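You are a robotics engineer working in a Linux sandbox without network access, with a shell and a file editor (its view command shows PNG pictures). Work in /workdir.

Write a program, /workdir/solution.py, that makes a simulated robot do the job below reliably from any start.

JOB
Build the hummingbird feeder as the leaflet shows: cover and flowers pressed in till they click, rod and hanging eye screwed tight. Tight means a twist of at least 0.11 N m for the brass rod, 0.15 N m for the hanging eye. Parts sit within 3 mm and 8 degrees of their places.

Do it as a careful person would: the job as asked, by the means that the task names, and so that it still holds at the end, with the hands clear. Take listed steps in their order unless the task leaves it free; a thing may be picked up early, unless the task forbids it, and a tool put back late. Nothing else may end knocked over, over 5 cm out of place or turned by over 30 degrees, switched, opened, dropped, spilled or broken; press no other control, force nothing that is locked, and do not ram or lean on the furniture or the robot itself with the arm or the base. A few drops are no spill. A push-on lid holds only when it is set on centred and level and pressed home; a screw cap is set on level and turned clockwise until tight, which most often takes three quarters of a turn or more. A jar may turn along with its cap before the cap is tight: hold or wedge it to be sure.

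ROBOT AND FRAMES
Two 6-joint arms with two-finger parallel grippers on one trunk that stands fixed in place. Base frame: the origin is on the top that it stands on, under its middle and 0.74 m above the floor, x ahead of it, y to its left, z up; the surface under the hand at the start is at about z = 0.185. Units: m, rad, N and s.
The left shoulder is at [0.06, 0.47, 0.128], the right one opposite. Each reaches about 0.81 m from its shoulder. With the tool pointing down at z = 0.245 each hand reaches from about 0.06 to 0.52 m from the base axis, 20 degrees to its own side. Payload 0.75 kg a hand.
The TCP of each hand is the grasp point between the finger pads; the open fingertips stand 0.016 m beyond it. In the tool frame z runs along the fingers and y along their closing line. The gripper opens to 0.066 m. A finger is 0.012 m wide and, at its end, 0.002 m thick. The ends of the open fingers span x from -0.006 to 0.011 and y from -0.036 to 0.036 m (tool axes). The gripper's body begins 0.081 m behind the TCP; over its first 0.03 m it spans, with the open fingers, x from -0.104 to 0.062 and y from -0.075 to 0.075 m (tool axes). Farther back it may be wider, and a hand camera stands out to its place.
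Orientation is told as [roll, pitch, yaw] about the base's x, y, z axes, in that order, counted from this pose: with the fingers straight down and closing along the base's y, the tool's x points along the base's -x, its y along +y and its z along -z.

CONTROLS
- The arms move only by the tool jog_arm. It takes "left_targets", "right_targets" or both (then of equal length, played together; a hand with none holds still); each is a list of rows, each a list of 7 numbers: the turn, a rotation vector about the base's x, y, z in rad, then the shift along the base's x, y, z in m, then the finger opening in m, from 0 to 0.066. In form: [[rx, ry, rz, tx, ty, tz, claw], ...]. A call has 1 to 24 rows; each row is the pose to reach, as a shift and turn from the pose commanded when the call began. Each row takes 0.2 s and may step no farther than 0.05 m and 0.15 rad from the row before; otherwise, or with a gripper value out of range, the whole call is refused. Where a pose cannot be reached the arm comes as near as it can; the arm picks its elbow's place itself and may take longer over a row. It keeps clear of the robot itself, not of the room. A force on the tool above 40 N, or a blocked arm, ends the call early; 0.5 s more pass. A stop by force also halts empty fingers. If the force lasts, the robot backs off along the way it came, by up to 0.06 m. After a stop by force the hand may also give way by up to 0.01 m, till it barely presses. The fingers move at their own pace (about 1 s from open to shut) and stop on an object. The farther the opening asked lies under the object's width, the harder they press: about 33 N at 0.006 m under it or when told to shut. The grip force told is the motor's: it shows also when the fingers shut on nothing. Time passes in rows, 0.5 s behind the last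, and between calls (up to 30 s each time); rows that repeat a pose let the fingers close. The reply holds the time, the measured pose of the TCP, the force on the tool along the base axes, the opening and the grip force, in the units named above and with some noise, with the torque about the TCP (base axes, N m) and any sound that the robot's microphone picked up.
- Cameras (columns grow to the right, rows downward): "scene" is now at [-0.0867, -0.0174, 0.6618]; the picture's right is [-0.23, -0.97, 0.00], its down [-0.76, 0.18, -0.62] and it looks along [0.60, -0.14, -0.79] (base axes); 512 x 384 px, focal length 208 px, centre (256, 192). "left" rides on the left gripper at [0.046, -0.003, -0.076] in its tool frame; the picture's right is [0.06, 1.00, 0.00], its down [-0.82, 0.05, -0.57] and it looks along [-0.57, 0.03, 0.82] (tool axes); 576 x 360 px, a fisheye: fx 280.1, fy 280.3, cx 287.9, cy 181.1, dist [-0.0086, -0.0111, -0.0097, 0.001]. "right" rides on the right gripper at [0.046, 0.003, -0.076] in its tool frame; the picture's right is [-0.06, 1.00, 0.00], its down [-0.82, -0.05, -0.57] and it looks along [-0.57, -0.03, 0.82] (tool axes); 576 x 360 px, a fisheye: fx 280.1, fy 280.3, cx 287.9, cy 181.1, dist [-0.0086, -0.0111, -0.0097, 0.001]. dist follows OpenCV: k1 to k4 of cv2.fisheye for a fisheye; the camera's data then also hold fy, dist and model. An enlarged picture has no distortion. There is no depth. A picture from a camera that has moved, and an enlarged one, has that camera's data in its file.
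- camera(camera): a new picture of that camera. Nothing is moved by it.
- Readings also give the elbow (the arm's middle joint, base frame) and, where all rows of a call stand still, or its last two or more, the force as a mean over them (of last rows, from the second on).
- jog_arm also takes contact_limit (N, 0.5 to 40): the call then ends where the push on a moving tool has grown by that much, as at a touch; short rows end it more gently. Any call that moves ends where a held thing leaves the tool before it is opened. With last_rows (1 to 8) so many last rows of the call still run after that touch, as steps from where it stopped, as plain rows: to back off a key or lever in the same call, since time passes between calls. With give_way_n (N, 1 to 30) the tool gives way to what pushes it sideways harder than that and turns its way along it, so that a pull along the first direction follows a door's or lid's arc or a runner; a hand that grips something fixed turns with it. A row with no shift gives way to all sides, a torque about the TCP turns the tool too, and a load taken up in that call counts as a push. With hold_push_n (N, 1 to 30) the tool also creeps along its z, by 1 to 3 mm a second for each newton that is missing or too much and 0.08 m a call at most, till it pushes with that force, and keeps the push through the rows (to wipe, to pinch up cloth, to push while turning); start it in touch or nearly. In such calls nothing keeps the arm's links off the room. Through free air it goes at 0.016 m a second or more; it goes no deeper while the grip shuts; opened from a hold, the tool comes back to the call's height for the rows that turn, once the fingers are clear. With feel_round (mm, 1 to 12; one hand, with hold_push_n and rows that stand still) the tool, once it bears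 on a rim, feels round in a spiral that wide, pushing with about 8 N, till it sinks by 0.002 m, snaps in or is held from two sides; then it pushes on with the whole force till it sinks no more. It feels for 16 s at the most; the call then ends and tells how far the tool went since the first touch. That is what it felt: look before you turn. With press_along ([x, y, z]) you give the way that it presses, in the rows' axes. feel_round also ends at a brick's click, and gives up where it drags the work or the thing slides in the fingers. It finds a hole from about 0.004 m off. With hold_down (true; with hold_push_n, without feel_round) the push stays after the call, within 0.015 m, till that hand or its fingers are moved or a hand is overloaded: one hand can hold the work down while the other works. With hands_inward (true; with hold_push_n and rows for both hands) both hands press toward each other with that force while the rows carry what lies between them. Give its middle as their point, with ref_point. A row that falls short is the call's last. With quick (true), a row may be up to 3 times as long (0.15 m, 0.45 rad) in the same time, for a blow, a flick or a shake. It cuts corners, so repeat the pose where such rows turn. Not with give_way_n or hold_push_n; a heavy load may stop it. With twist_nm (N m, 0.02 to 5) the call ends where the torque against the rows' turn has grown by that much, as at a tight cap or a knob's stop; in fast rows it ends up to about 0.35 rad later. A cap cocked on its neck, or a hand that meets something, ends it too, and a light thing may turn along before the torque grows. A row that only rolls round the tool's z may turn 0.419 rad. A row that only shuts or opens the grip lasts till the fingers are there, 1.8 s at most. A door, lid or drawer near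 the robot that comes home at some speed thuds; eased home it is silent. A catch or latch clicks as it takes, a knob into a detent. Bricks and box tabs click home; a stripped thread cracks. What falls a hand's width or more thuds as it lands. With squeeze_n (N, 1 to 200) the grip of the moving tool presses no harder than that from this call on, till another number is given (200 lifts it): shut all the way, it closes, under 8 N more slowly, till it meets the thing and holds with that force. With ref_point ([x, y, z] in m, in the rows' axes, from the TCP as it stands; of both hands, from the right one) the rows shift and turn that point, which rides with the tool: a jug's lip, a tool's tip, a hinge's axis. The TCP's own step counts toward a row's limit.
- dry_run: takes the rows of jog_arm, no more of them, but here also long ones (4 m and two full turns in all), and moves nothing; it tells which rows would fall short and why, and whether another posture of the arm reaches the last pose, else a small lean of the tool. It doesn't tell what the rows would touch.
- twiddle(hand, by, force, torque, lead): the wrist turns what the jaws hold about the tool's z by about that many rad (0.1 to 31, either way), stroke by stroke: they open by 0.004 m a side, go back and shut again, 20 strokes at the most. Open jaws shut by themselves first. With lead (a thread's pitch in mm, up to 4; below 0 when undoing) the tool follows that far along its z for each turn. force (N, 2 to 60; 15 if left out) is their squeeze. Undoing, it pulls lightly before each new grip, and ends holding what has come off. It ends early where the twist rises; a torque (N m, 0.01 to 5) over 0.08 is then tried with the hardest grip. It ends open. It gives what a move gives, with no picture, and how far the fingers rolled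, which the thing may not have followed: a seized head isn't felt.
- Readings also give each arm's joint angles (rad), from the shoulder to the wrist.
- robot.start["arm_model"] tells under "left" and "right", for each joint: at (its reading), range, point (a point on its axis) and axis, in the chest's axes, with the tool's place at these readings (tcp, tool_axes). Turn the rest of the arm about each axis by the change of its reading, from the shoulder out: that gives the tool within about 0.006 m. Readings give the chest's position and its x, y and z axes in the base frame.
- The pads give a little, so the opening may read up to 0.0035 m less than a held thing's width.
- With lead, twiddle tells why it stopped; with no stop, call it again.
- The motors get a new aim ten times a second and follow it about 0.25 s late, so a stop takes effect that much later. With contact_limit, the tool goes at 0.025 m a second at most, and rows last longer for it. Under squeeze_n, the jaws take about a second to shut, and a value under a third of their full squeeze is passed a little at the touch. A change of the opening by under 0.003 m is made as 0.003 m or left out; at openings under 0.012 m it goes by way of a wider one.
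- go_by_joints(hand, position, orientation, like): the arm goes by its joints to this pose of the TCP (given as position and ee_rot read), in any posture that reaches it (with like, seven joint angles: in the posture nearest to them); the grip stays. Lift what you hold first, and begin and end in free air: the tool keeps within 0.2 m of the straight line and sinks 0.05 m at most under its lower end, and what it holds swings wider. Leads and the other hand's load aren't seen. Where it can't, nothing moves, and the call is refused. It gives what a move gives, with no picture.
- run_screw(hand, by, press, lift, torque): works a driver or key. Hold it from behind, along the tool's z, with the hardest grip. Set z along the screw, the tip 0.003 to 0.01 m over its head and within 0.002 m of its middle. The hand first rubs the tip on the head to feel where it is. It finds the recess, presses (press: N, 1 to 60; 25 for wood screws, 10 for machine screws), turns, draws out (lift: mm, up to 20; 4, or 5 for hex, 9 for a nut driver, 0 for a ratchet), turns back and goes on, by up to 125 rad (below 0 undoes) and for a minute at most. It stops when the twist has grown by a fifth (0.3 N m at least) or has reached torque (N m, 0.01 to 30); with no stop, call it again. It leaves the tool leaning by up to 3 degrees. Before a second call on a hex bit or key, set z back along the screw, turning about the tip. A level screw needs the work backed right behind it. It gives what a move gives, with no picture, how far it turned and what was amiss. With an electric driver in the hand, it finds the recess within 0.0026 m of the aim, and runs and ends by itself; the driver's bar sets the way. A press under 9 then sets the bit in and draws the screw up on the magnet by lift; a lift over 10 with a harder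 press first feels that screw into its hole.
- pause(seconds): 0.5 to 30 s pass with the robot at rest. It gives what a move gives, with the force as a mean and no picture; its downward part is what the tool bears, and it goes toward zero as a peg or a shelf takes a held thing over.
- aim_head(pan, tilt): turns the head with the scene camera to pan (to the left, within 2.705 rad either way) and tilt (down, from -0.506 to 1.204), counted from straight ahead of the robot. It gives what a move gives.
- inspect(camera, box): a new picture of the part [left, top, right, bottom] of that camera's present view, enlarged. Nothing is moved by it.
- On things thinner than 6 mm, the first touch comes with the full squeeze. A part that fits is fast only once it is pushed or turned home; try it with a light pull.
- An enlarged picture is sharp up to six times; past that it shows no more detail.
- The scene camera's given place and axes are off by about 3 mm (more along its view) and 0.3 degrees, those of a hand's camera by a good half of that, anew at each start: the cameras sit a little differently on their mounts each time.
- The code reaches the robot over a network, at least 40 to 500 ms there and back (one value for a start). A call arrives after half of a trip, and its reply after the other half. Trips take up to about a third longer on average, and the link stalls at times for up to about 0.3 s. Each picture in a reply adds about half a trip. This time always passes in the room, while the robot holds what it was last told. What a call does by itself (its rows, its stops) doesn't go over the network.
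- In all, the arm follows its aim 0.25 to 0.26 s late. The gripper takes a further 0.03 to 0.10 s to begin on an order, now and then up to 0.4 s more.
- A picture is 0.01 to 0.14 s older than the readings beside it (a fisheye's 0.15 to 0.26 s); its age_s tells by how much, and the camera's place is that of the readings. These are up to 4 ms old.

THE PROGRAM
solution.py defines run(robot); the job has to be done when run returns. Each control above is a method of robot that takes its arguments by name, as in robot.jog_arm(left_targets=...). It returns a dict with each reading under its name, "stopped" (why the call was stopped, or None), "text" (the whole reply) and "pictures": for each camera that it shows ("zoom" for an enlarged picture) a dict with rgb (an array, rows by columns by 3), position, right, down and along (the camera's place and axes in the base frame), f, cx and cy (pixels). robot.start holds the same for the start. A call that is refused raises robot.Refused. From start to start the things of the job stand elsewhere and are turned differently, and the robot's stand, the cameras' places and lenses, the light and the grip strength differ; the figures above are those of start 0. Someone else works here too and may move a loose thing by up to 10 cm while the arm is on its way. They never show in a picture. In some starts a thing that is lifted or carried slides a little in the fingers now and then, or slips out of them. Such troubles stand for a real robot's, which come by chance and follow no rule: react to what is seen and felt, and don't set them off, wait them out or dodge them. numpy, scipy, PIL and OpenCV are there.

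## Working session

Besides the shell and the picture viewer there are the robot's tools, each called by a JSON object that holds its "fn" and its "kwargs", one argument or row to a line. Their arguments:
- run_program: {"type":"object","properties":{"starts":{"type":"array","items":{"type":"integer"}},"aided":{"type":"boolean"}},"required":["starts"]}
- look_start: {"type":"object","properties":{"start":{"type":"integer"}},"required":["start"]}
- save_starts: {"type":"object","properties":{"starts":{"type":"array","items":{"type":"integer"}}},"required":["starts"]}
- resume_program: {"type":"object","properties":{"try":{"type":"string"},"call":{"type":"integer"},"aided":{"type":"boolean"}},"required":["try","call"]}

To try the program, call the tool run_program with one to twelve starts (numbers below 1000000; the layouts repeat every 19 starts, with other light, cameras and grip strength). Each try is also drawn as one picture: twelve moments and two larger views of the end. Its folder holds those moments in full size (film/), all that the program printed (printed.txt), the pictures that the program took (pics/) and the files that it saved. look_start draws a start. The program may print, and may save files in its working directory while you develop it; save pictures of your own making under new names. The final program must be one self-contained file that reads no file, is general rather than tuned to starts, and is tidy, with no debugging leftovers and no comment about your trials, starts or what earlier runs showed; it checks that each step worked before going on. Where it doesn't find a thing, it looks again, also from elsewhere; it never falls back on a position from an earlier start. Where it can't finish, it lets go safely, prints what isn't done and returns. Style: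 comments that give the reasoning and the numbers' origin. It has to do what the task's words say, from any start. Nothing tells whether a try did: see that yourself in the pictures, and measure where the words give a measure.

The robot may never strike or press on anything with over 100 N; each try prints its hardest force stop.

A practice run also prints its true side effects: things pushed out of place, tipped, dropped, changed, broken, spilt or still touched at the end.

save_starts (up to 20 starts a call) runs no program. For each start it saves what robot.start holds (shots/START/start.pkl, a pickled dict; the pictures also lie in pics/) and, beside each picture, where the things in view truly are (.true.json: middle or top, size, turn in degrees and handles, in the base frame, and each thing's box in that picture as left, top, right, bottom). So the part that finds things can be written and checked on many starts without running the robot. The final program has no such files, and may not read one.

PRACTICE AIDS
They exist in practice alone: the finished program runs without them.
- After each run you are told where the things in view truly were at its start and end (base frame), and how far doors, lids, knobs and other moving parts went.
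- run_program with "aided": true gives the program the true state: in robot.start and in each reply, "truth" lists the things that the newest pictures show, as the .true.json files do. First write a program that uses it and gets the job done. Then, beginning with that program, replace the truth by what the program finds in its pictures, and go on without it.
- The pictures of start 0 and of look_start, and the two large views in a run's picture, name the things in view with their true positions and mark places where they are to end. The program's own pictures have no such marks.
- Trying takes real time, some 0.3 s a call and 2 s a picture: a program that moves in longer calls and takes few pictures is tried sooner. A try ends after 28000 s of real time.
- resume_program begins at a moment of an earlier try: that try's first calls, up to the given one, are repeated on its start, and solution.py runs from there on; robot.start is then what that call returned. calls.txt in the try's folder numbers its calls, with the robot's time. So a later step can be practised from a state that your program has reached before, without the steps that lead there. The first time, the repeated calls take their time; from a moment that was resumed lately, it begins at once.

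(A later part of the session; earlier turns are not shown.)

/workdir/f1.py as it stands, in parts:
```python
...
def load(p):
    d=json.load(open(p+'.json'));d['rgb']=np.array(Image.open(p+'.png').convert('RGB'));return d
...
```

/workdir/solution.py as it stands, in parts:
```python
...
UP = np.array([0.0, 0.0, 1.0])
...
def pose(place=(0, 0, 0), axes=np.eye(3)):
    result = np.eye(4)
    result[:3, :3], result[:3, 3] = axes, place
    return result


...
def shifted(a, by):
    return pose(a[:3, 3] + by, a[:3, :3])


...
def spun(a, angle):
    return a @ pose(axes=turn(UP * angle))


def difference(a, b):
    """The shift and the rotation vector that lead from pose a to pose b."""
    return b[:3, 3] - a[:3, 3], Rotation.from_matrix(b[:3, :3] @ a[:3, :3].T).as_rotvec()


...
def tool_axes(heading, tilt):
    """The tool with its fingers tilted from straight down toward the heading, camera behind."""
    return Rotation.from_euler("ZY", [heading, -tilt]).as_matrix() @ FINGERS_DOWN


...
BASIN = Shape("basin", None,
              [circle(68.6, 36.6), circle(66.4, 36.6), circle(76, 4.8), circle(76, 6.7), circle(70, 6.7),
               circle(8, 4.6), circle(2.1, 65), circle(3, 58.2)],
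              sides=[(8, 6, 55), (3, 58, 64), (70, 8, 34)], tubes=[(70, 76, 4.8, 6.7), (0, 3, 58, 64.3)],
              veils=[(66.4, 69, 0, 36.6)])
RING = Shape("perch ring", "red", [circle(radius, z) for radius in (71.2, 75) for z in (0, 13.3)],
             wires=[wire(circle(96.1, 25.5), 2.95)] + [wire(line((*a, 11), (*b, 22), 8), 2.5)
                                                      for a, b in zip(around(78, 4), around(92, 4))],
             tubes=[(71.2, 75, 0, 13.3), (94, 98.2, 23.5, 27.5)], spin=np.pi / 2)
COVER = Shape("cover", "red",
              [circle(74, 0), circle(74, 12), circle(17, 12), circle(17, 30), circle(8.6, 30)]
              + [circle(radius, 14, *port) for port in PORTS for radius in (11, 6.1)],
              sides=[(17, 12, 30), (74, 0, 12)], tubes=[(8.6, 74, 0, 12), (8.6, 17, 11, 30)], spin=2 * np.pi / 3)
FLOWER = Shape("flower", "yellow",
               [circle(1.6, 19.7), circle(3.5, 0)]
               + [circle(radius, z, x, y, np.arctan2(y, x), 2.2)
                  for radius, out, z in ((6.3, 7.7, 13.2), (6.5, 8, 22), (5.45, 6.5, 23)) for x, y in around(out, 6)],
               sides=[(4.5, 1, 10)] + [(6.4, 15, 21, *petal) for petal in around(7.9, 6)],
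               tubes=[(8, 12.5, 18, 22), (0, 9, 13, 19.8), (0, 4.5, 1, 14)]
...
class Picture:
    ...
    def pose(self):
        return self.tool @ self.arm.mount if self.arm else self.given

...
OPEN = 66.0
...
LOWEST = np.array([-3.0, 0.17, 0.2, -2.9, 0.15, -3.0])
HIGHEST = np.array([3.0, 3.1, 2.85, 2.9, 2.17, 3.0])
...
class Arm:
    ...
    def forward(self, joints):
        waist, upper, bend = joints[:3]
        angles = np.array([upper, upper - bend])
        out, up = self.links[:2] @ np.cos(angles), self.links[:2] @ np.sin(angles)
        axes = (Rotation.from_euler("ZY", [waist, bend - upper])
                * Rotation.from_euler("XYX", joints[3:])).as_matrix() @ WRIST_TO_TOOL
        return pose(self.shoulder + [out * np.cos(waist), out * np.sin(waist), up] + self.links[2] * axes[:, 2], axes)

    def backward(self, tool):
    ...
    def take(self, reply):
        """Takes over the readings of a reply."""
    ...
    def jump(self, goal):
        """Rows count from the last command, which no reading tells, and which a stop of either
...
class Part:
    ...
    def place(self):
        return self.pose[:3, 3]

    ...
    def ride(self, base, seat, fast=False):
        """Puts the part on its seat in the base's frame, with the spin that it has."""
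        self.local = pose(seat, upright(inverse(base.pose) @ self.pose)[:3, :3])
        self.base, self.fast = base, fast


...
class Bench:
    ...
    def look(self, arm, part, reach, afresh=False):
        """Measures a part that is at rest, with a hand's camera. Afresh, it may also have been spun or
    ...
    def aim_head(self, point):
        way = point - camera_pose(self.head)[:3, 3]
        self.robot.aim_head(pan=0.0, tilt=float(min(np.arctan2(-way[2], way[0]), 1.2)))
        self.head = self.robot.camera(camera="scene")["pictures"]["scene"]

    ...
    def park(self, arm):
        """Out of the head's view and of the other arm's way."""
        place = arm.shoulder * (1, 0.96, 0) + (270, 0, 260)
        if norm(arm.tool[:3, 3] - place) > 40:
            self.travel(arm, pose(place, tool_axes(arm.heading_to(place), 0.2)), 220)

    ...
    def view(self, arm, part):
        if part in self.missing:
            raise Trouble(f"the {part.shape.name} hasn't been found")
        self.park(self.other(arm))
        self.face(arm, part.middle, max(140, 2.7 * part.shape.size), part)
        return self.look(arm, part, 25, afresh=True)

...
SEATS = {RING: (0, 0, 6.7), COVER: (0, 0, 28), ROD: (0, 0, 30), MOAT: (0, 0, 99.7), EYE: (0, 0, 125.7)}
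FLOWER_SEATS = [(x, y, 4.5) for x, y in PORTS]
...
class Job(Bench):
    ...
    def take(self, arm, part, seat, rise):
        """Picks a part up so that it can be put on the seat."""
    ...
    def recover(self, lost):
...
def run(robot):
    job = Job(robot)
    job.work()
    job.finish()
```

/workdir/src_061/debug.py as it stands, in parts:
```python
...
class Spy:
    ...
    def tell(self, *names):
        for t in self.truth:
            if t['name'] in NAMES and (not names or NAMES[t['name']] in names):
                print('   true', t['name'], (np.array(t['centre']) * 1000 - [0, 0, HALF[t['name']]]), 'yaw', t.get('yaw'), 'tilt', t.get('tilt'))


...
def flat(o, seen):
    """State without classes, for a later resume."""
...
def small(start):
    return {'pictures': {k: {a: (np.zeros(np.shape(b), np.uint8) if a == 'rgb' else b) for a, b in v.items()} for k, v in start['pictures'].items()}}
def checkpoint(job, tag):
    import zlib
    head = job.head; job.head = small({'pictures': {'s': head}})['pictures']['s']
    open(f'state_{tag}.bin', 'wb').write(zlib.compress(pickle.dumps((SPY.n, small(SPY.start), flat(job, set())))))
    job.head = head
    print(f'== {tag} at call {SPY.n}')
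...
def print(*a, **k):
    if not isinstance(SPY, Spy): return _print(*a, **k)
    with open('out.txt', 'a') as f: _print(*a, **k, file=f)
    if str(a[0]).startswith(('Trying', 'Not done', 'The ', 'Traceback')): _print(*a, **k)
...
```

View /workdir/tmp/a.png

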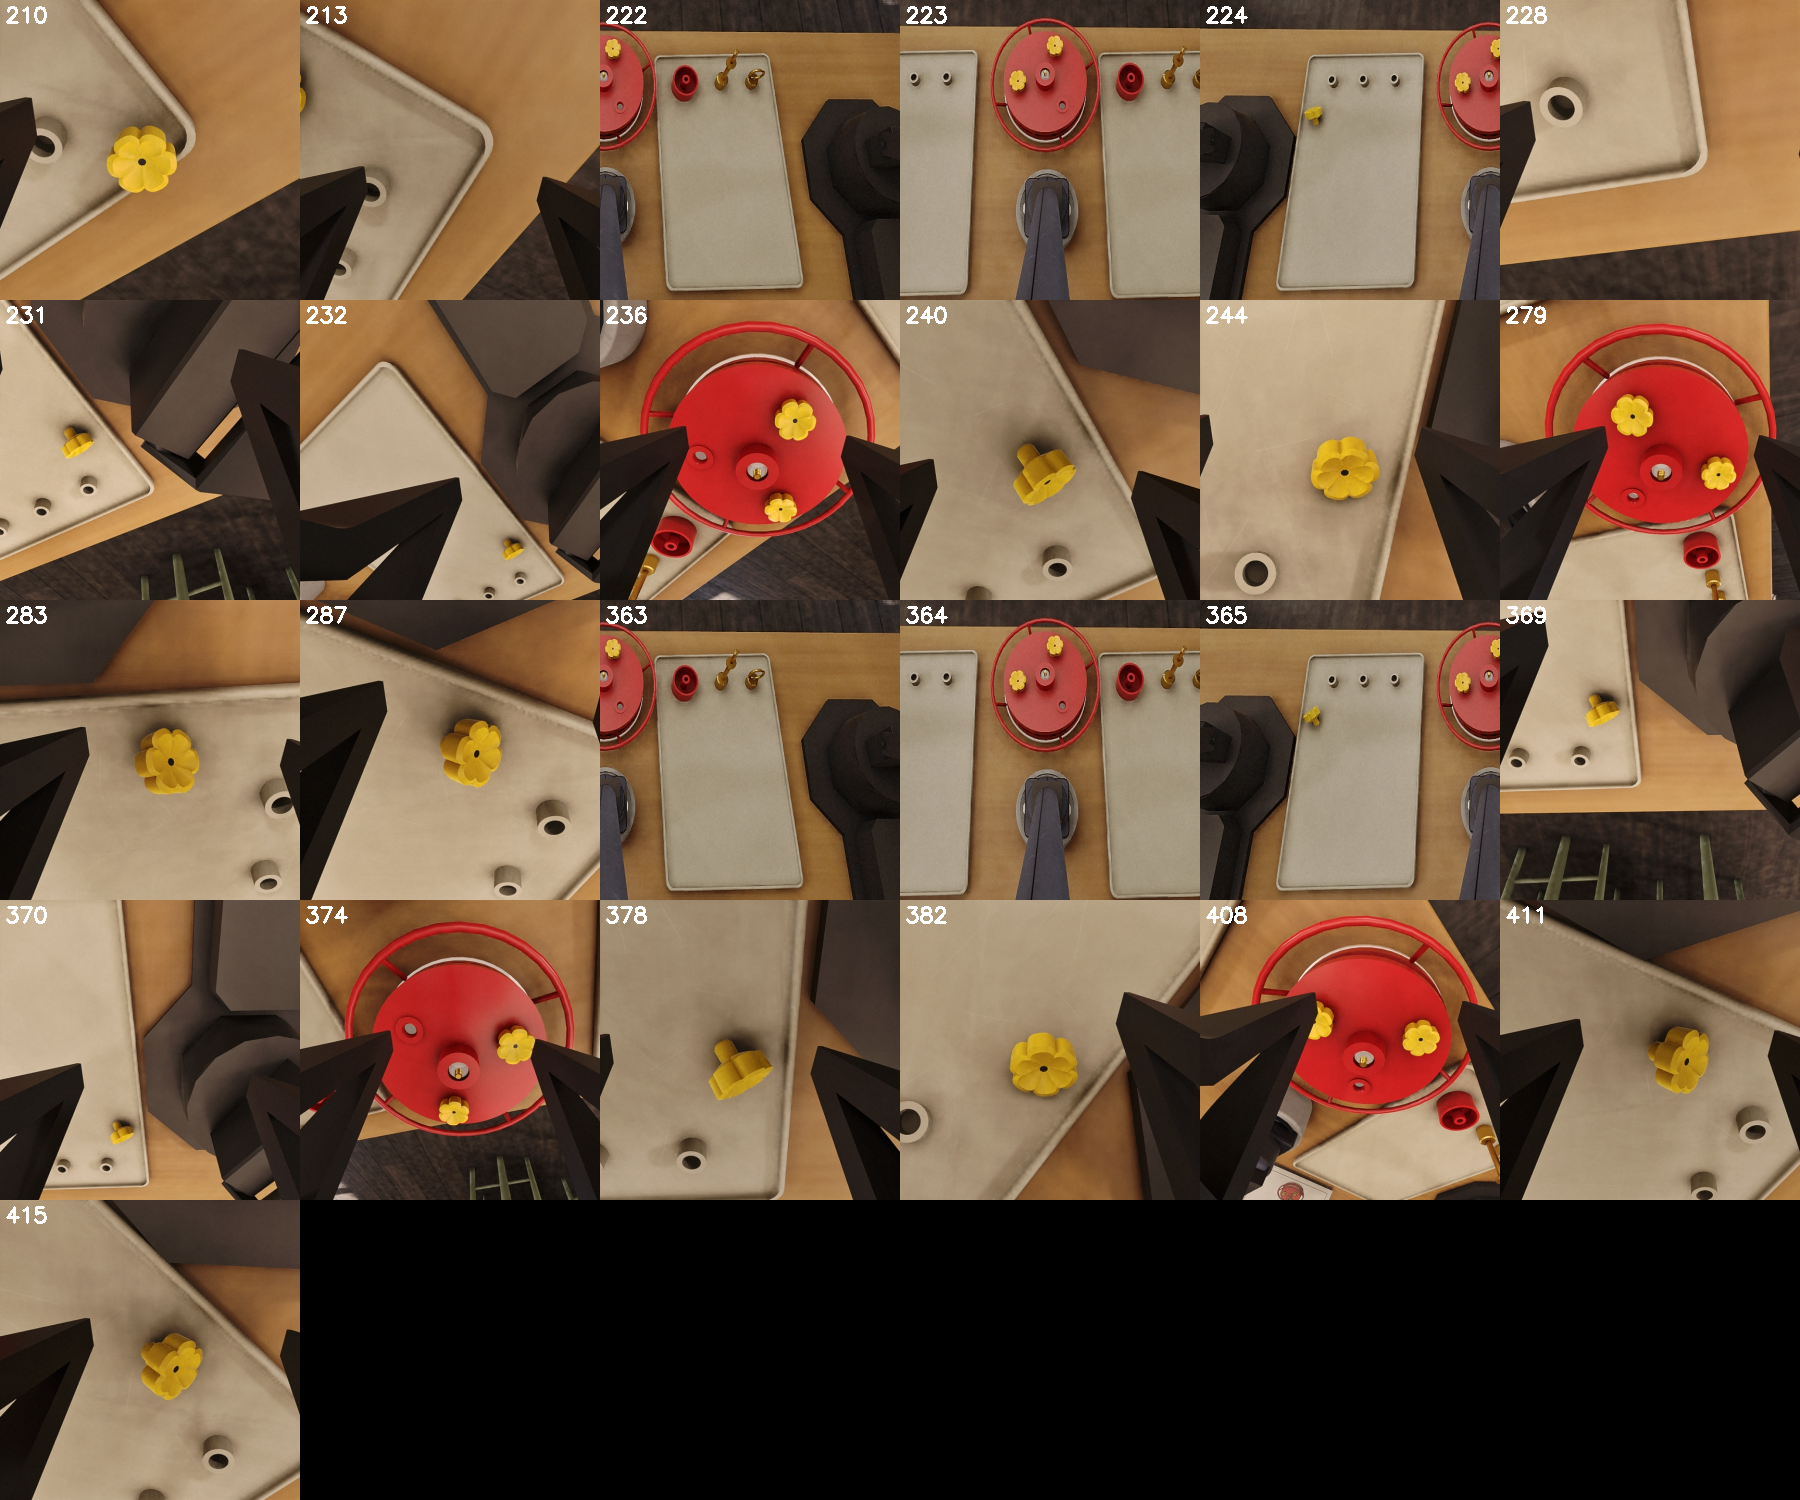

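```bash
cd /workdir && python3 - <<'E'
import cv2,numpy as np
ims=[cv2.imread('runs/061_start213/film/'+f) for f in ('06_347s.png','07_478s.png','09_832s.png','10_972s.png')]
print(ims[0].shape)
ims=[cv2.resize(i[110:310,0:260],None,fx=3,fy=3,interpolation=cv2.INTER_CUBIC) for i in ims]
cv2.imwrite('tmp/a.png',np.vstack([np.hstack(ims[:2]),np.hstack(ims[2:])]))
E
cat build.py; ls src; cat src/debug.py; cat src/t10*.py
```

```text
(400, 640, 3)
"""build.py [extra src names...] [state=path]"""
import sys,glob,base64
args=[a for a in sys.argv[1:] if '=' not in a and a!='stop'];st=[a[6:] for a in sys.argv[1:] if a.startswith('state=')]
parts=sorted(glob.glob('src/[a-h]_*.py'))+['src/'+a+'.py' for a in args]
t=''.join(open(p).read() for p in parts)
if 'debug' in args: t+='\nSTATE=%r\n'%(base64.b64encode(open(st[0],'rb').read()) if st else None)
if 'debug' in args: t+='STOP_AT_TROUBLE=%r\n'%('stop' in sys.argv)
open('solution.py','w').write(t);exec(compile(t,'solution.py','exec'),{'__name__':'x'});print('built')
a_core.py
b_vision.py
c_arm.py
d_bench.py
debug.py
drop.py
dropA.py
dropB.py
e_job.py
full.py
t1.py
t10.py
t11.py
t12.py
t2.py
t3.py
t4.py
t5.py
t6.py
t7.py
t8.py
t9.py
t_noise.py
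t_servo.py
t_survey.py


import pickle, os, sys, time, base64
np.set_printoptions(linewidth=200, suppress=True, precision=1)
NAMES = {'nectar basin': BASIN, 'perch ring': RING, 'ant moat cup': MOAT, 'feeder cover': COVER, 'flower port': FLOWER, 'brass rod': ROD, 'hanging eye': EYE}
HALF = {'nectar basin': 32.5, 'perch ring': 15, 'ant moat cup': 13, 'feeder cover': 15, 'flower port': 11.5, 'brass rod': 51.5, 'hanging eye': 24}
SHAPES = {s.name: s for s in [*NAMES.values(), LEAFLET]}
Shape.__reduce__ = lambda self: (shape_named, (self.name,))
def shape_named(name): return SHAPES[name]


class Spy:
    def __init__(self, robot):
        self.r, self.start, self.Refused, self.n, self.truth, self.log = robot, robot.start, robot.Refused, 0, [], []
    def __getattr__(self, name):
        def call(**k):
            self.n += 1
            r = getattr(self.r, name)(**k)
            if 'truth' in r: self.truth = r['truth']
            self.log.append((self.n, name, k, {a: b for a, b in r.items() if a not in ('pictures',)}))
            extra = [l for l in r['text'].split('\n') if not l.startswith(('t:', 'left_', 'right_', 'chest', 'head pan', 'left joints', 'right joints', 'taken'))]
            extra = [l for l in extra if not l.startswith('stop')]
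            if (extra and not r['pictures']) or r['stopped']: print(f'   [{self.n}] {name}', (r['stopped'] or '')[:80], extra or '')
            return r
        return call
    def tell(self, *names):
        for t in self.truth:
            if t['name'] in NAMES and (not names or NAMES[t['name']] in names):
                print('   true', t['name'], (np.array(t['centre']) * 1000 - [0, 0, HALF[t['name']]]), 'yaw', t.get('yaw'), 'tilt', t.get('tilt'))


SPY = None
def draw(sight, others=(), tag=''):
    pic = sight.picture; im = pic.rgb[..., ::-1].copy()
    p, u, n = pic.outline(sight.shape, sight.local, screens_in(pic, others)); ok = pic.holds(u); u, n = u[ok], n[ok]
    if len(u):
        for a, b in zip(u, pic.edge_offsets(u, n, 2)): cv2.circle(im, tuple((a * 16).astype(int)), 18, (0, 255, 0) if abs(b) < 1 else (255, 0, 0), -1, cv2.LINE_AA, 4)
    im = np.ascontiguousarray(im[::-1, ::-1] if pic.arm else im)
    cv2.putText(im, f'{SPY.n} {sight.match:.2f} {sight.shown:.2f}', (5, 25), 0, 0.8, (255, 255, 255), 2)
    cv2.imwrite(f'fit_{SPY.n:03d}_{sight.shape.name.split()[-1]}{tag}.jpg', im)

_locate = locate
def locate(shape, picture, guesses, reach, doubt, *a, **k):
    s = _locate(shape, picture, guesses, reach, doubt, *a, **k); guess = guesses[0]
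    if SPY and sys._getframe(1).f_code.co_name != 'scan':
        draw(s, a[0] if a else ()); sh, v = difference(guess, s.pose)
        print(f' [{SPY.n}] {sys._getframe(1).f_code.co_name} {shape.name} by {picture.arm.side if picture.arm else "head"} m{s.match:.2f} s{s.shown:.2f} at', s.pose[:3, 3], 'moved', sh, np.degrees(v))
        SPY.log.append((SPY.n, 'sight', shape.name, dict(jpg=cv2.imencode('.png', picture.rgb)[1], focal=picture.focal, centre=picture.centre, given=picture.given, camera=picture.pose, guess=guess, guesses=guesses, members=[(m.name, l) for m, l in getattr(shape, 'members', [])], pose=s.pose, reach=reach, doubt=doubt, side=picture.arm and picture.arm.side, screens=[(b.faces, m) for b, m in picture.screens], others=[(o.name, p) for o, p in (a[0] if a else ())], match=s.match)))
    return s


def flat(o, seen):
    """State without classes, for a later resume."""
    if isinstance(o, Shape): return ('shape', o.name)
    if isinstance(o, Spy): return ('robot',)
    if isinstance(o, (Part, Arm, Bench)):
        if id(o) in seen: return ('ref', id(o))
        seen.add(id(o))
        return ('obj', id(o), type(o).__name__, {k: flat(v, seen) for k, v in vars(o).items()})
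    if isinstance(o, (list, tuple)): return ('list', [flat(v, seen) for v in o])
    if isinstance(o, dict) and any(isinstance(k, (Part, Shape)) for k in o): return ('dict', [(flat(k, seen), flat(v, seen)) for k, v in o.items()])
    return ('raw', o)
def unflat(f, made):
    if f[0] == 'shape': return SHAPES[f[1]]
    if f[0] == 'robot': return SPY
    if f[0] == 'ref': return made[f[1]]
    if f[0] == 'obj':
        o = made[f[1]] = object.__new__(globals()[f[2]])
        if f[2] == 'Part': o.base = None
        for k, v in f[3].items(): setattr(o, k, unflat(v, made))
        if f[2] == 'Arm' and hasattr(o, 'sag'): o.command, o.bias = o.command + o.sag, np.zeros(6); del o.sag
        return o
    if f[0] == 'list': return [unflat(v, made) for v in f[1]]
    if f[0] == 'dict': return {unflat(k, made): unflat(v, made) for k, v in f[1]}
    return f[1]
def small(start):
    return {'pictures': {k: {a: (np.zeros(np.shape(b), np.uint8) if a == 'rgb' else b) for a, b in v.items()} for k, v in start['pictures'].items()}}
def checkpoint(job, tag):
    import zlib
    head = job.head; job.head = small({'pictures': {'s': head}})['pictures']['s']
    open(f'state_{tag}.bin', 'wb').write(zlib.compress(pickle.dumps((SPY.n, small(SPY.start), flat(job, set())))))
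    job.head = head
    print(f'== {tag} at call {SPY.n}')
def restore(robot):
    import zlib
    global SPY
    SPY = Spy(robot)
    if not STATE: return None
    SPY.n, SPY.start, f = pickle.loads(zlib.decompress(base64.b64decode(STATE)))
    return unflat(f, {})
_print = print
def print(*a, **k):
    if not isinstance(SPY, Spy): return _print(*a, **k)
    with open('out.txt', 'a') as f: _print(*a, **k, file=f)
    if str(a[0]).startswith(('Trying', 'Not done', 'The ', 'Traceback')): _print(*a, **k)
def run(robot):
    try:
        test(restore(robot))
    except KeyboardInterrupt as e:
        print(e)
    finally:
        pickle.dump(SPY.log, open('log.pkl', 'wb'))
def tr(shape):
    for t in SPY.truth:
        if NAMES.get(t['name']) is shape: return ' '.join('%.0f' % v for v in np.array(t['centre']) * 1000 - [0, 0, HALF[t['name']]]) + ' y%s t%s' % (t.get('yaw'), t.get('tilt'))
def state(a, tag='', *shapes):
    print('  ', SPY.n, tag, a.tool[:3, 3], np.degrees(a.tool[:2, 2]), 'F', a.force.round(), 'Tz', round(a.reply[a.side + '_ft_torque'][2], 2), 'roll %.3f' % a.joints[5], 'w', round(a.width, 1), *('| %s' % tr(s) for s in shapes))

# practice only: go on from the end state of a failed plain try
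_test = test
def test(job):
    for arm in job.arms:
        arm.take(SPY.r.start); arm.command, arm.in_step, arm.opening, arm.held = arm.joints, False, OPEN, None
    job.cover.pose = spun(pose((444, 303, 38)), np.radians(39.8))
    flower = [p for p in job.parts if p.shape is FLOWER and not p.base][0]
    flower.pose = laid(FLOWER, 0.3, 180, np.array([560, 343, 8.]))
    SPY.n = 342
    job.attempt = 0
    for arm in job.arms: arm.jump(shifted(arm.tool, UP * 5))
    job.view(job.arms[0], job.cover)
    print([(p.shape.name, p.place.round()) for p in job.parts])
    _test(job)

# then: the feeder is made to give way to the moat cup and to the eye, which are dropped beside it
DROPPED, FORCED = set(), set()
_bring, _turn_up = Job.bring, Job.turn_up
def bring(self, arm, target, *a, **k):
    part = arm.held
    if part.shape not in (EYE, ROD) or part.shape in DROPPED: return _bring(self, arm, target, *a, **k)
    DROPPED.add(part.shape)
    h = arm.heading_to(self.cover.place) - (0.7 if part.shape is EYE else 1.2)
    spot = self.cover.place * (1, 1, 0) + (135 + 25 * (part.shape is ROD)) * np.array([np.cos(h), np.sin(h), 0])
    place = spun(pose(spot + UP * 22), heading_of(arm.tool @ arm.grip))
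    place = turned(place, np.array([np.cos(h), np.sin(h), 0]) * 0.6, place[:3, 3])
    self.travel(arm, shifted(place, UP * 30) @ inverse(arm.grip)); arm.move(place @ inverse(arm.grip), 40)
    arm.opening = OPEN; arm.send([arm.command], 6); self.back_off(arm, 60); arm.shut()
    print('!! DROP', part.shape.name, place[:3, 3], 'call', SPY.n)
    raise Trouble('the held thing left the tool (test)')
def turn_up(self, arm, part):
    if part.shape in DROPPED and part.shape not in FORCED:
        FORCED.add(part.shape)
        print('!! make way', part.shape.name, part.middle, round(lean_of(part.pose) / DEG), 'call', SPY.n)
        self.make_way(part)
        raise Trouble('no way to hold (test)')
    return _turn_up(self, arm, part)
Job.bring, Job.turn_up = bring, turn_up
```

View /workdir/tmp/a.png

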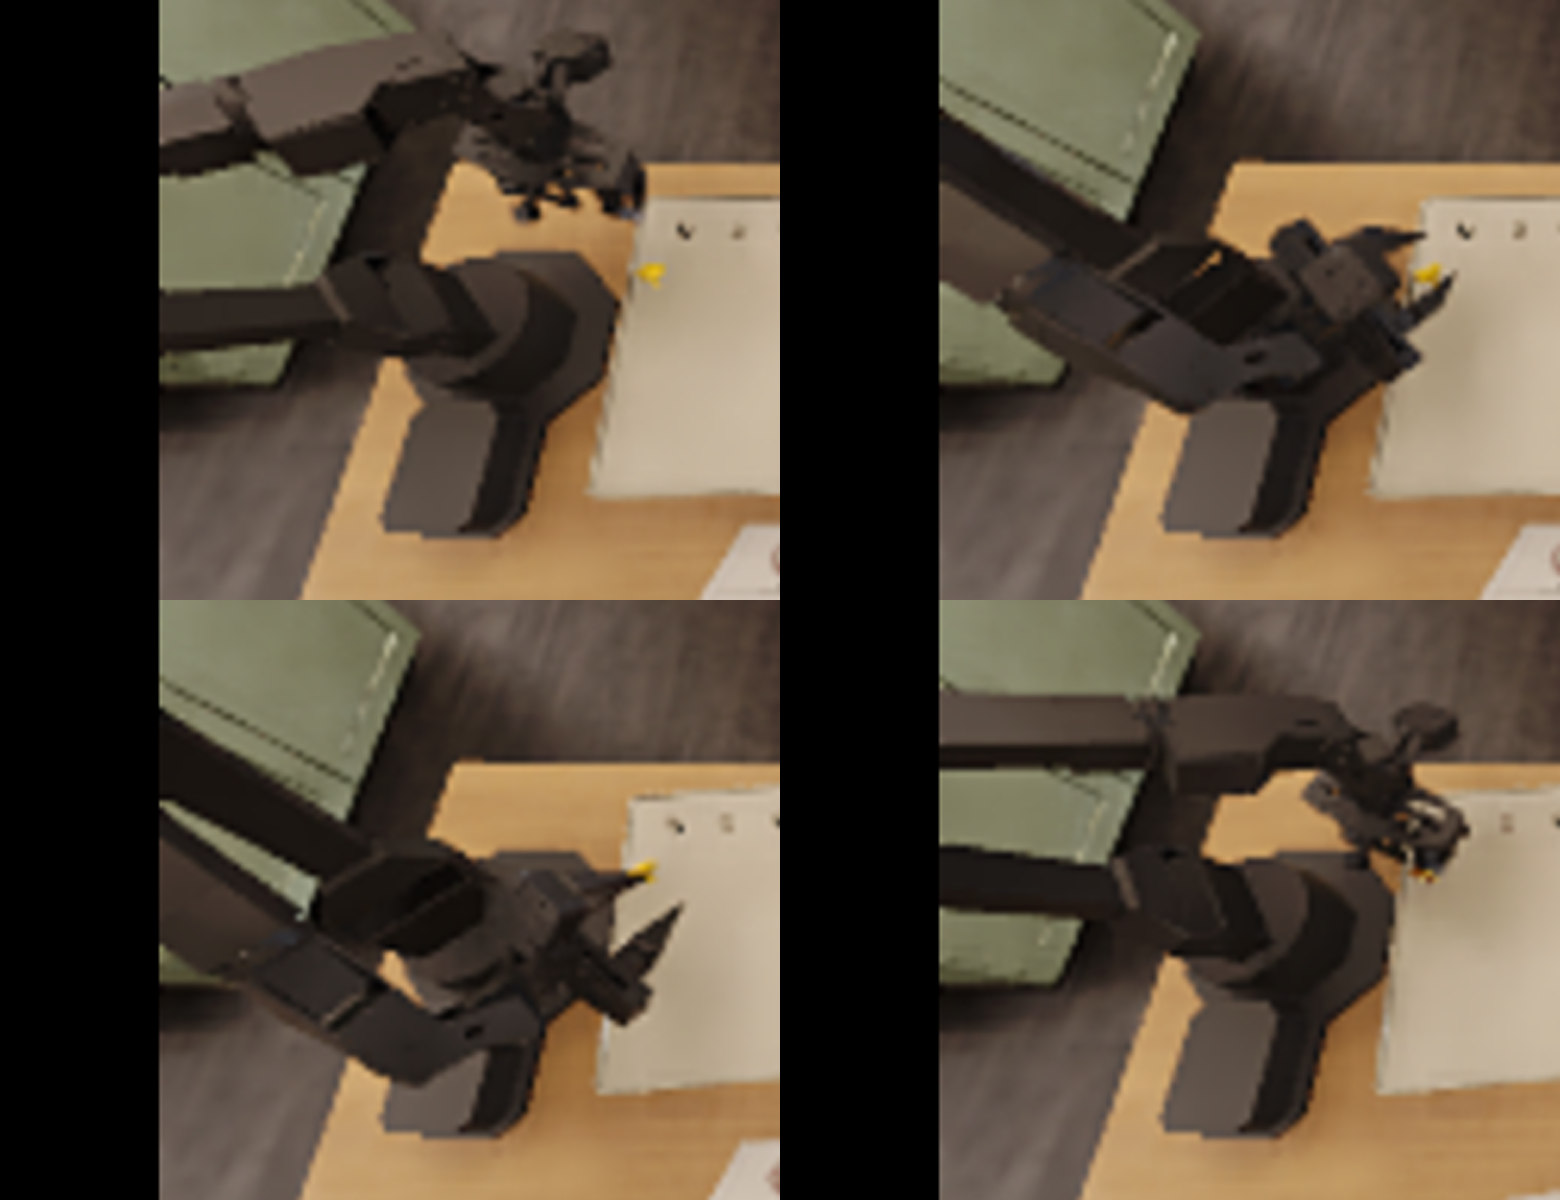

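{"fn": "save_starts", "kwargs": {
  "starts": [213,225,226,244,245,263,264,282,283,301,302]
}}

```text
shots/213: start.pkl, pics/000_scene.true.json, pics/000_right.true.json, pics/000_left.true.json
shots/225: start.pkl, pics/000_scene.true.json, pics/000_right.true.json, pics/000_left.true.json
shots/226: start.pkl, pics/000_scene.true.json, pics/000_right.true.json, pics/000_left.true.json
shots/244: start.pkl, pics/000_scene.true.json, pics/000_right.true.json, pics/000_left.true.json
start 245: the simulator could not run this start; take another
shots/263: start.pkl, pics/000_scene.true.json, pics/000_right.true.json, pics/000_left.true.json
shots/264: start.pkl, pics/000_scene.true.json, pics/000_right.true.json, pics/000_left.true.json
start 282: the simulator could not run this start; take another
start 283: the simulator could not run this start; take another
shots/301: start.pkl, pics/000_scene.true.json, pics/000_right.true.json, pics/000_left.true.json
start 302: the simulator could not run this start; take another
```

```bash
cd /workdir
cat src/full.py; cat rp.py; cat ed.py
```

```text
_steps = Job.steps
def steps(self):
    def wrap(i, name, step):
        def go():
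            print('##', i, name, 'call', SPY.n, 't', max(a.reply['t'] for a in self.arms))
            try: step()
            except (Trouble, SPY.Refused): raise
            except Exception:
                import traceback; print(traceback.format_exc()); raise
            self.done += 1; checkpoint(self, str(i)); self.done -= 1
        return name, go
    return [wrap(i, *s) for i, s in enumerate(_steps(self))]
Job.steps = steps
def traced(cls, name):
    f = getattr(cls, name)
    def g(self, *a, **k):
        r = f(self, *a, **k)
        arm = self if cls is Arm else next(x for x in a if isinstance(x, Arm))
        sh = [arm.held.shape] if arm.held and arm.held.shape is not FLOWER else [ROD, EYE] if name == 'roll' else []
        if name != 'roll' or k: state(arm, name + ('' if r is None else '=%s' % str(r)[:12]) + ' ' + arm.side[0] + ' tilt%.0f' % np.degrees(np.arccos(-arm.tool[2, 2])), *sh, *([] if name == 'grasp' else [COVER if tr(COVER) and name == 'roll' else BASIN]))
        return r
    setattr(cls, name, g)
for c, n in ((Job, 'grasp'), (Job, 'bring'), (Job, 'insert'), (Arm, 'press'), (Arm, 'roll'), (Arm, 'twist'), (Arm, 'aim'), (Job, 'caught')): traced(c, n)
def test(job):
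    job = job or Job(SPY)
    job.attempt = 0
    job.work()
    job.finish()

_recover = Job.recover
def recover(self, lost):
    if STOP_AT_TROUBLE: raise KeyboardInterrupt('stop at trouble')
    print('!! recover', lost and lost.shape.name, 'call', SPY.n)
    try: _recover(self, lost)
    except (Trouble, SPY.Refused): raise
    except Exception:
        import traceback; print(traceback.format_exc()); raise
Job.recover = recover
"""replay helpers: job from a checkpoint, pictures from a run"""
from dev import *
import json,zlib,solution as S
def load(run,i):
    n,start,f=pickle.loads(zlib.decompress(open(f'runs/{run}/state_{i}.bin','rb').read()))
    class R: pass
    S.SPY=R();S.SPY.start=start;job=S.unflat(f,{});S.SPY=None
    return job
def calls(run):
    return {e[0]:e for e in pickle.load(open(f'runs/{run}/log.pkl','rb')) if e[1]!='sight'}
def picture(job,run,f,side):
    d=json.load(open(f[:-4]+'.json'));d['rgb']=cv2.imread(f)[...,::-1].copy()
    arm=job.arms[side=='right'] if side!='scene' else None;p=Picture(d,arm,[])
    if arm: p.screens=[(b,arm.mount) for b in gripper_blocks(66,1.5)[:2]]
    return p
def sub(p,*pairs):
    p='src/'+p if not p.startswith('src/') else p
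    t=open(p).read()
    for a,b in pairs:
        assert t.count(a)==1,(p,a,t.count(a))
        t=t.replace(a,b)
    open(p,'w').write(t)
def cut(p,start,end,new):
    p='src/'+p;t=open(p).read()
    assert t.count(start)==1,(start,t.count(start))
    i=t.index(start);j=t.index(end,i+1) if end else len(t)
    open(p,'w').write(t[:i]+new+t[j:])
```

```bash
cd /workdir; md5sum solution.py tmp/solution_061.py; python3 - <<'E'
import json,glob,cv2,numpy as np
for n in (225,226):
    T=json.load(open(f'shots/{n}/pics/000_scene.true.json'))
    T=T if isinstance(T,list) else T.get('things',T)
    print(n,[(t['name'],t.get('centre')) for t in T])
cv2.imwrite('tmp/a.png',np.hstack([cv2.resize(cv2.imread(f'shots/{n}/pics/000_scene.png'),None,fx=1.5,fy=1.5) for n in (225,226)]))
E
```

```text
f3da9ba543487bde0230518b247f70ab  solution.py
f3da9ba543487bde0230518b247f70ab  tmp/solution_061.py
225 [('nectar basin', [0.479, -0.037, 0.033]), ('perch ring', [0.424, -0.309, 0.02]), ('ant moat cup', [0.593, -0.261, 0.018]), ('feeder cover', [0.431, 0.195, 0.02]), ('flower port', [0.588, 0.129, 0.019]), ('flower port', [0.557, 0.262, 0.017]), ('brass rod', [0.591, -0.333, 0.057]), ('hanging eye', [0.587, -0.393, 0.029]), ('breakfast plate', [0.255, -0.83, 0.196]), ('berry bowl', [0.295, -1.035, 0.208])]
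226 [('nectar basin', [0.482, 0.006, 0.033]), ('perch ring', [0.431, -0.288, 0.02]), ('ant moat cup', [0.591, -0.217, 0.018]), ('feeder cover', [0.43, 0.242, 0.02]), ('flower port', [0.592, 0.186, 0.019]), ('flower port', [0.59, 0.246, 0.019]), ('brass rod', [0.599, -0.288, 0.057]), ('hanging eye', [0.604, -0.348, 0.029]), ('breakfast plate', [0.255, -0.78, 0.196]), ('flower tray', [0.47, 0.243, 0.009]), ('feeder leaflet', [0.186, 0.083, 0.133]), ('berry bowl', [0.295, -0.985, 0.208])]
```

View /workdir/tmp/a.png

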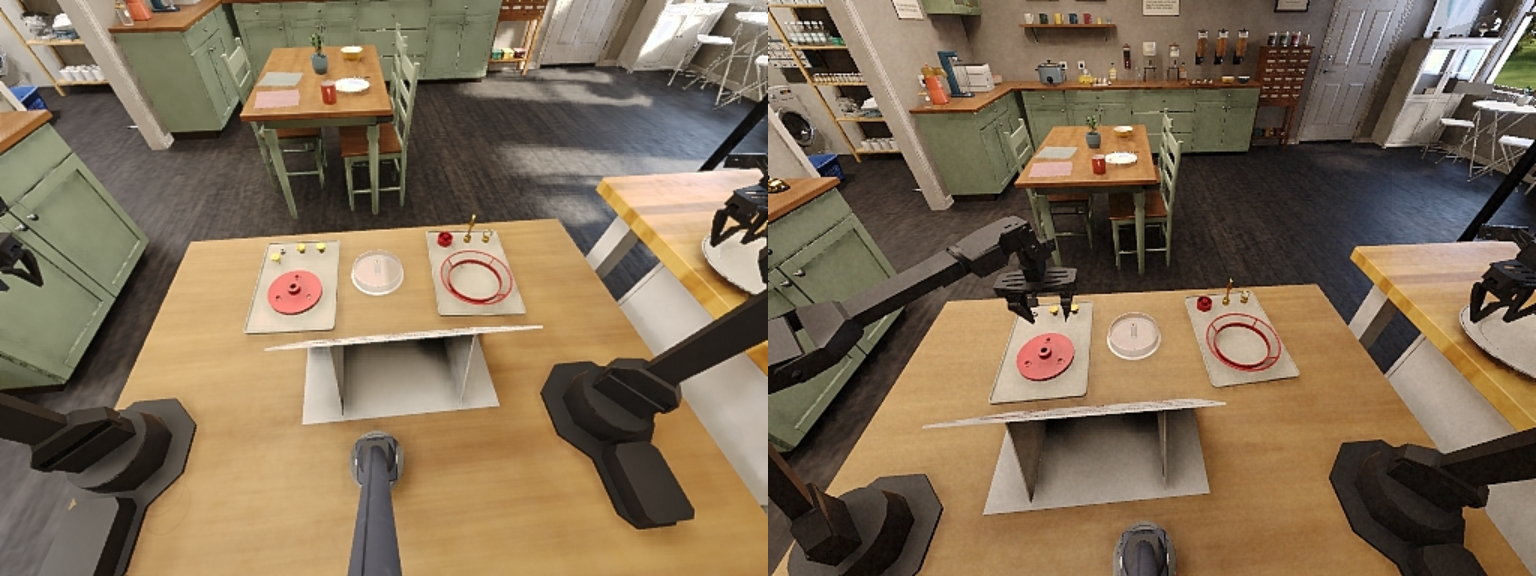

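{"fn": "run_program", "kwargs": {
  "starts": [225,226],
  "aided": false
}}

```text
start 225: the program ran to its end; ended at 1136 s after 603 calls; force stops 0; side effects: none; picture: runs/063_start225/film.png
truly, at the start (base frame, m): nectar basin middle [0.479, -0.037, 0.033], turned -94.0 degrees; perch ring middle [0.424, -0.309, 0.02], turned 86.0 degrees; ant moat cup middle [0.593, -0.261, 0.018], turned 86.0 degrees; feeder cover middle [0.431, 0.195, 0.02], turned 88.0 degrees; flower port middle [0.588, 0.129, 0.019], turned 88.0 degrees; flower port middle [0.557, 0.262, 0.017], turned 46.0 degrees; brass rod middle [0.591, -0.333, 0.057], turned 86.0 degrees; hanging eye middle [0.587, -0.393, 0.029], turned 86.0 degrees; breakfast plate middle [0.255, -0.83, 0.196], turned 180.0 degrees; berry bowl middle [0.295, -1.035, 0.208], turned 180.0 degrees
truly, at the end (base frame, m): nectar basin middle [0.424, -0.311, 0.038], turned -135.0 degrees; perch ring middle [0.424, -0.311, 0.026], turned 84.0 degrees; ant moat cup middle [0.425, -0.311, 0.146], turned 96.0 degrees; feeder cover middle [0.424, -0.311, 0.048], turned 50.0 degrees; flower port middle [0.461, -0.342, 0.049], turned 78.0 degrees; flower port middle [0.432, -0.264, 0.049], turned -9.0 degrees; flower port middle [0.379, -0.328, 0.049], turned 11.0 degrees; brass rod middle [0.424, -0.311, 0.115], turned 98.0 degrees; hanging eye middle [0.424, -0.311, 0.183], turned 7.0 degrees; perch tray middle [0.474, -0.313, 0.007], turned 86.0 degrees; flower tray middle [0.471, 0.194, 0.009], turned 88.0 degrees; breakfast plate middle [0.255, -0.83, 0.196], turned 180.0 degrees
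Trying to put on the perch ring: the basin isn't where it should be.
The feeder is built.

start 226: the program ran to its end; ended at 997 s after 603 calls; force stops 0; side effects: none; picture: runs/063_start226/film.png
truly, at the start (base frame, m): nectar basin middle [0.482, 0.006, 0.033], turned 159.0 degrees; perch ring middle [0.431, -0.288, 0.02], turned 94.0 degrees; ant moat cup middle [0.591, -0.217, 0.018], turned 94.0 degrees; feeder cover middle [0.43, 0.242, 0.02], turned 91.0 degrees; flower port middle [0.592, 0.186, 0.019], turned 91.0 degrees; flower port middle [0.59, 0.246, 0.019], turned 91.0 degrees; brass rod middle [0.599, -0.288, 0.057], turned 94.0 degrees; hanging eye middle [0.604, -0.348, 0.029], turned 94.0 degrees; breakfast plate middle [0.255, -0.78, 0.196], turned 180.0 degrees; flower tray middle [0.47, 0.243, 0.009], turned 91.0 degrees; feeder leaflet middle [0.186, 0.083, 0.133], turned 91.0 degrees; berry bowl middle [0.295, -0.985, 0.208], turned 180.0 degrees
truly, at the end (base frame, m): nectar basin middle [0.428, -0.287, 0.038], turned 120.0 degrees; perch ring middle [0.428, -0.287, 0.026], turned 71.0 degrees; ant moat cup middle [0.429, -0.288, 0.146], turned 93.0 degrees; feeder cover middle [0.428, -0.287, 0.048], turned 60.0 degrees; flower port middle [0.47, -0.312, 0.049], turned -33.0 degrees; flower port middle [0.429, -0.239, 0.049], turned -10.0 degrees; flower port middle [0.387, -0.311, 0.049], turned 90.0 degrees; brass rod middle [0.428, -0.287, 0.115], turned 100.0 degrees; hanging eye middle [0.428, -0.287, 0.183], turned 16.0 degrees; breakfast plate middle [0.255, -0.78, 0.196], turned 180.0 degrees; perch tray middle [0.481, -0.284, 0.007], turned 94.0 degrees; flower tray middle [0.47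, 0.243, 0.009], turned 91.0 degrees; feeder leaflet middle [0.186, 0.083, 0.133], turned 91.0 degrees
Trying to put on the perch ring: the left arm was stopped: stopped in row 5 (left hand): the held thing left the tool; the commanded pose is now the measured one.
Trying to put on the perch ring: the basin isn't where it should be.
The feeder is built.
```

```bash
cd /workdir
cat > mk213.py <<'E'
"""state for a resume of 061_start213 after two flowers"""
import subprocess,pickle,zlib,numpy as np
subprocess.run('python3 build.py debug full',shell=True)
import solution as S
from solution import *
start=pickle.load(open('shots/213/start.pkl','rb'))
class R: pass
r=R();r.start=start;r.Refused=Exception
spy=S.Spy(r);job=Job(spy)
job.head=S.small({'pictures':{'s':job.head}})['pictures']['s']
b,ring,cover,f1,f2,f3,rod,moat,eye=job.parts
job.missing=[]
cover.pose=spun(pose((174,5,28)),np.radians(-21))
ring.pose=spun(pose((174,5,6)),np.radians(65));b.pose=pose((174,5,0))
for p in (ring,b): p.ride(cover,(0,0,SEATS.get(p.shape,(0,0,0))[2]-28))
for f,s in zip((f1,f2),FLOWER_SEATS): f.pose=pose();f.ride(cover,s,True);print(f.place)
f3.pose=pose((214,341,5));job.missing=[f3]
rod.pose=pose((187,-223,5));moat.pose=pose((182,-151,5));eye.pose=spun(pose((188,-283,5)),np.radians(91))
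job.rooms={RING:np.array([18,-215,5.]),COVER:np.array([27,245,5.]),BASIN:np.array([174,5,0.])}
job.middle=np.array([95.,0,0]);job.near_edge=-102;job.done=6
for a in job.arms: a.reply={k:v for k,v in a.reply.items() if k!='pictures'}
open('tmp/state213.bin','wb').write(zlib.compress(pickle.dumps((190,S.small(start),S.flat(job,set())))))
E
python3 mk213.py
cat > src/t13.py <<'E'

# practice only: take over after the flower was moved at start 213
def take_over(job):
    for arm in job.arms:
        arm.take(SPY.r.start); arm.command, arm.in_step, arm.opening, arm.held = arm.joints, False, OPEN, None
    job.attempt = 0
    for arm in job.arms: arm.jump(shifted(arm.tool, UP * 5))
    job.aim_head(job.middle)
_test = test
def test(job):
    take_over(job)
    for arm in job.arms:
        for job.attempt in (0, 1, 2):
            job.view(arm, job.cover); job.look(arm, job.ring, 5)
        job.ring.ride(job.cover, (0, 0, -21.3))
        job.park(arm)
    job.attempt = 1
    job.recover(None)
    print([(p.shape.name, p.place.round()) for p in job.parts])
    checkpoint(job, 'found')
    after_found(job)
def after_found(job):
    _test(job)
E
cat > src/t14.py <<'E'

def after_found(job):
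    arm = job.arms[0]
    flower = [p for p in job.parts if p.shape is FLOWER and not p.base][0]
    job.view(arm, flower)
    print('flower', flower.pose.round(2).tolist())
    SPY.tell(FLOWER)
    job.park(arm)
    rng = np.random.default_rng(0); out = []
    here = arm.forward(arm.command)
    while len(out) < 700:
        a, r = rng.uniform(-2.2, 0), rng.uniform(90, 300)
        p = np.array([arm.shoulder[0] + r * np.cos(a), arm.shoulder[1] + r * np.sin(a), rng.uniform(20, 130)])
        tool = spun(pose(p, tool_axes(rng.uniform(-np.pi, np.pi), rng.uniform(0, 1.1))), rng.uniform(-np.pi, np.pi))
        j = arm.backward(tool)
        if not (np.all(j > LOWEST) and np.all(j < HIGHEST)): continue
        shift, vector = difference(here, tool)
        r = SPY.r.dry_run(left_targets=[[float(v) for v in (*vector, *shift / 1000, 0.045)]])
        out.append((tool, j, r['text']))
        if len(out) < 6: print(r['text'])
    pickle.dump(out, open('dry.pkl', 'wb'))
E
python3 build.py debug full t13 t14 state=tmp/state213.bin; sed -n '186,196p' runs/061_start213/calls.txt
```

```text
built
[218.8 -12.2  32.5]
[166.5  52.4  32.5]
built
186 321.9 s jog_arm
187 324.8 s jog_arm
188 325.8 s go_by_joints
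189 327.4 s jog_arm
190 329.6 s jog_arm
191 329.9 s inspect
192 330.4 s inspect
193 330.8 s inspect
194 346.8 s jog_arm
195 347.8 s go_by_joints
196 348.1 s inspect
```

{"fn": "resume_program", "kwargs": {
  "try": "061_start213",
  "call": 190,
  "aided": true
}}

```text
start 213: the program ran to its end; ended at 693 s after 752 calls; force stops 0; side effects: none; picture: runs/064_start213/film.png
truly, at the start (base frame, m): nectar basin middle [0.172, 0.009, 0.033], turned -4.0 degrees; perch ring middle [0.018, -0.215, 0.02], turned 91.0 degrees; ant moat cup middle [0.182, -0.151, 0.018], turned 91.0 degrees; feeder cover middle [0.027, 0.245, 0.02], turned 91.0 degrees; flower port middle [0.188, 0.188, 0.019], turned 91.0 degrees; flower port middle [0.187, 0.248, 0.019], turned 91.0 degrees; flower port middle [0.214, 0.341, 0.017], turned 87.0 degrees; brass rod middle [0.187, -0.223, 0.057], turned 91.0 degrees; hanging eye middle [0.188, -0.283, 0.029], turned 91.0 degrees; perch tray middle [0.068, -0.213, 0.007], turned 91.0 degrees; flower tray middle [0.067, 0.245, 0.009], turned 91.0 degrees
truly, at the end (base frame, m): nectar basin middle [0.174, 0.005, 0.033], turned -4.0 degrees; perch ring middle [0.174, 0.004, 0.021], turned 65.0 degrees; ant moat cup middle [0.182, -0.151, 0.018], turned 91.0 degrees; feeder cover middle [0.174, 0.005, 0.043], turned 69.0 degrees; flower port middle [0.218, -0.012, 0.044], turned 69.0 degrees; flower port middle [0.166, 0.052, 0.044], turned 69.0 degrees; flower port middle [0.128, 0.332, 0.015], turned 94.0 degrees; brass rod middle [0.187, -0.223, 0.057], turned 91.0 degrees; hanging eye middle [0.188, -0.283, 0.029], turned 91.0 degrees; flower tray middle [0.067, 0.246, 0.009], turned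 91.0 degrees; perch tray middle [0.068, -0.213, 0.007], turned 91.0 degrees
```

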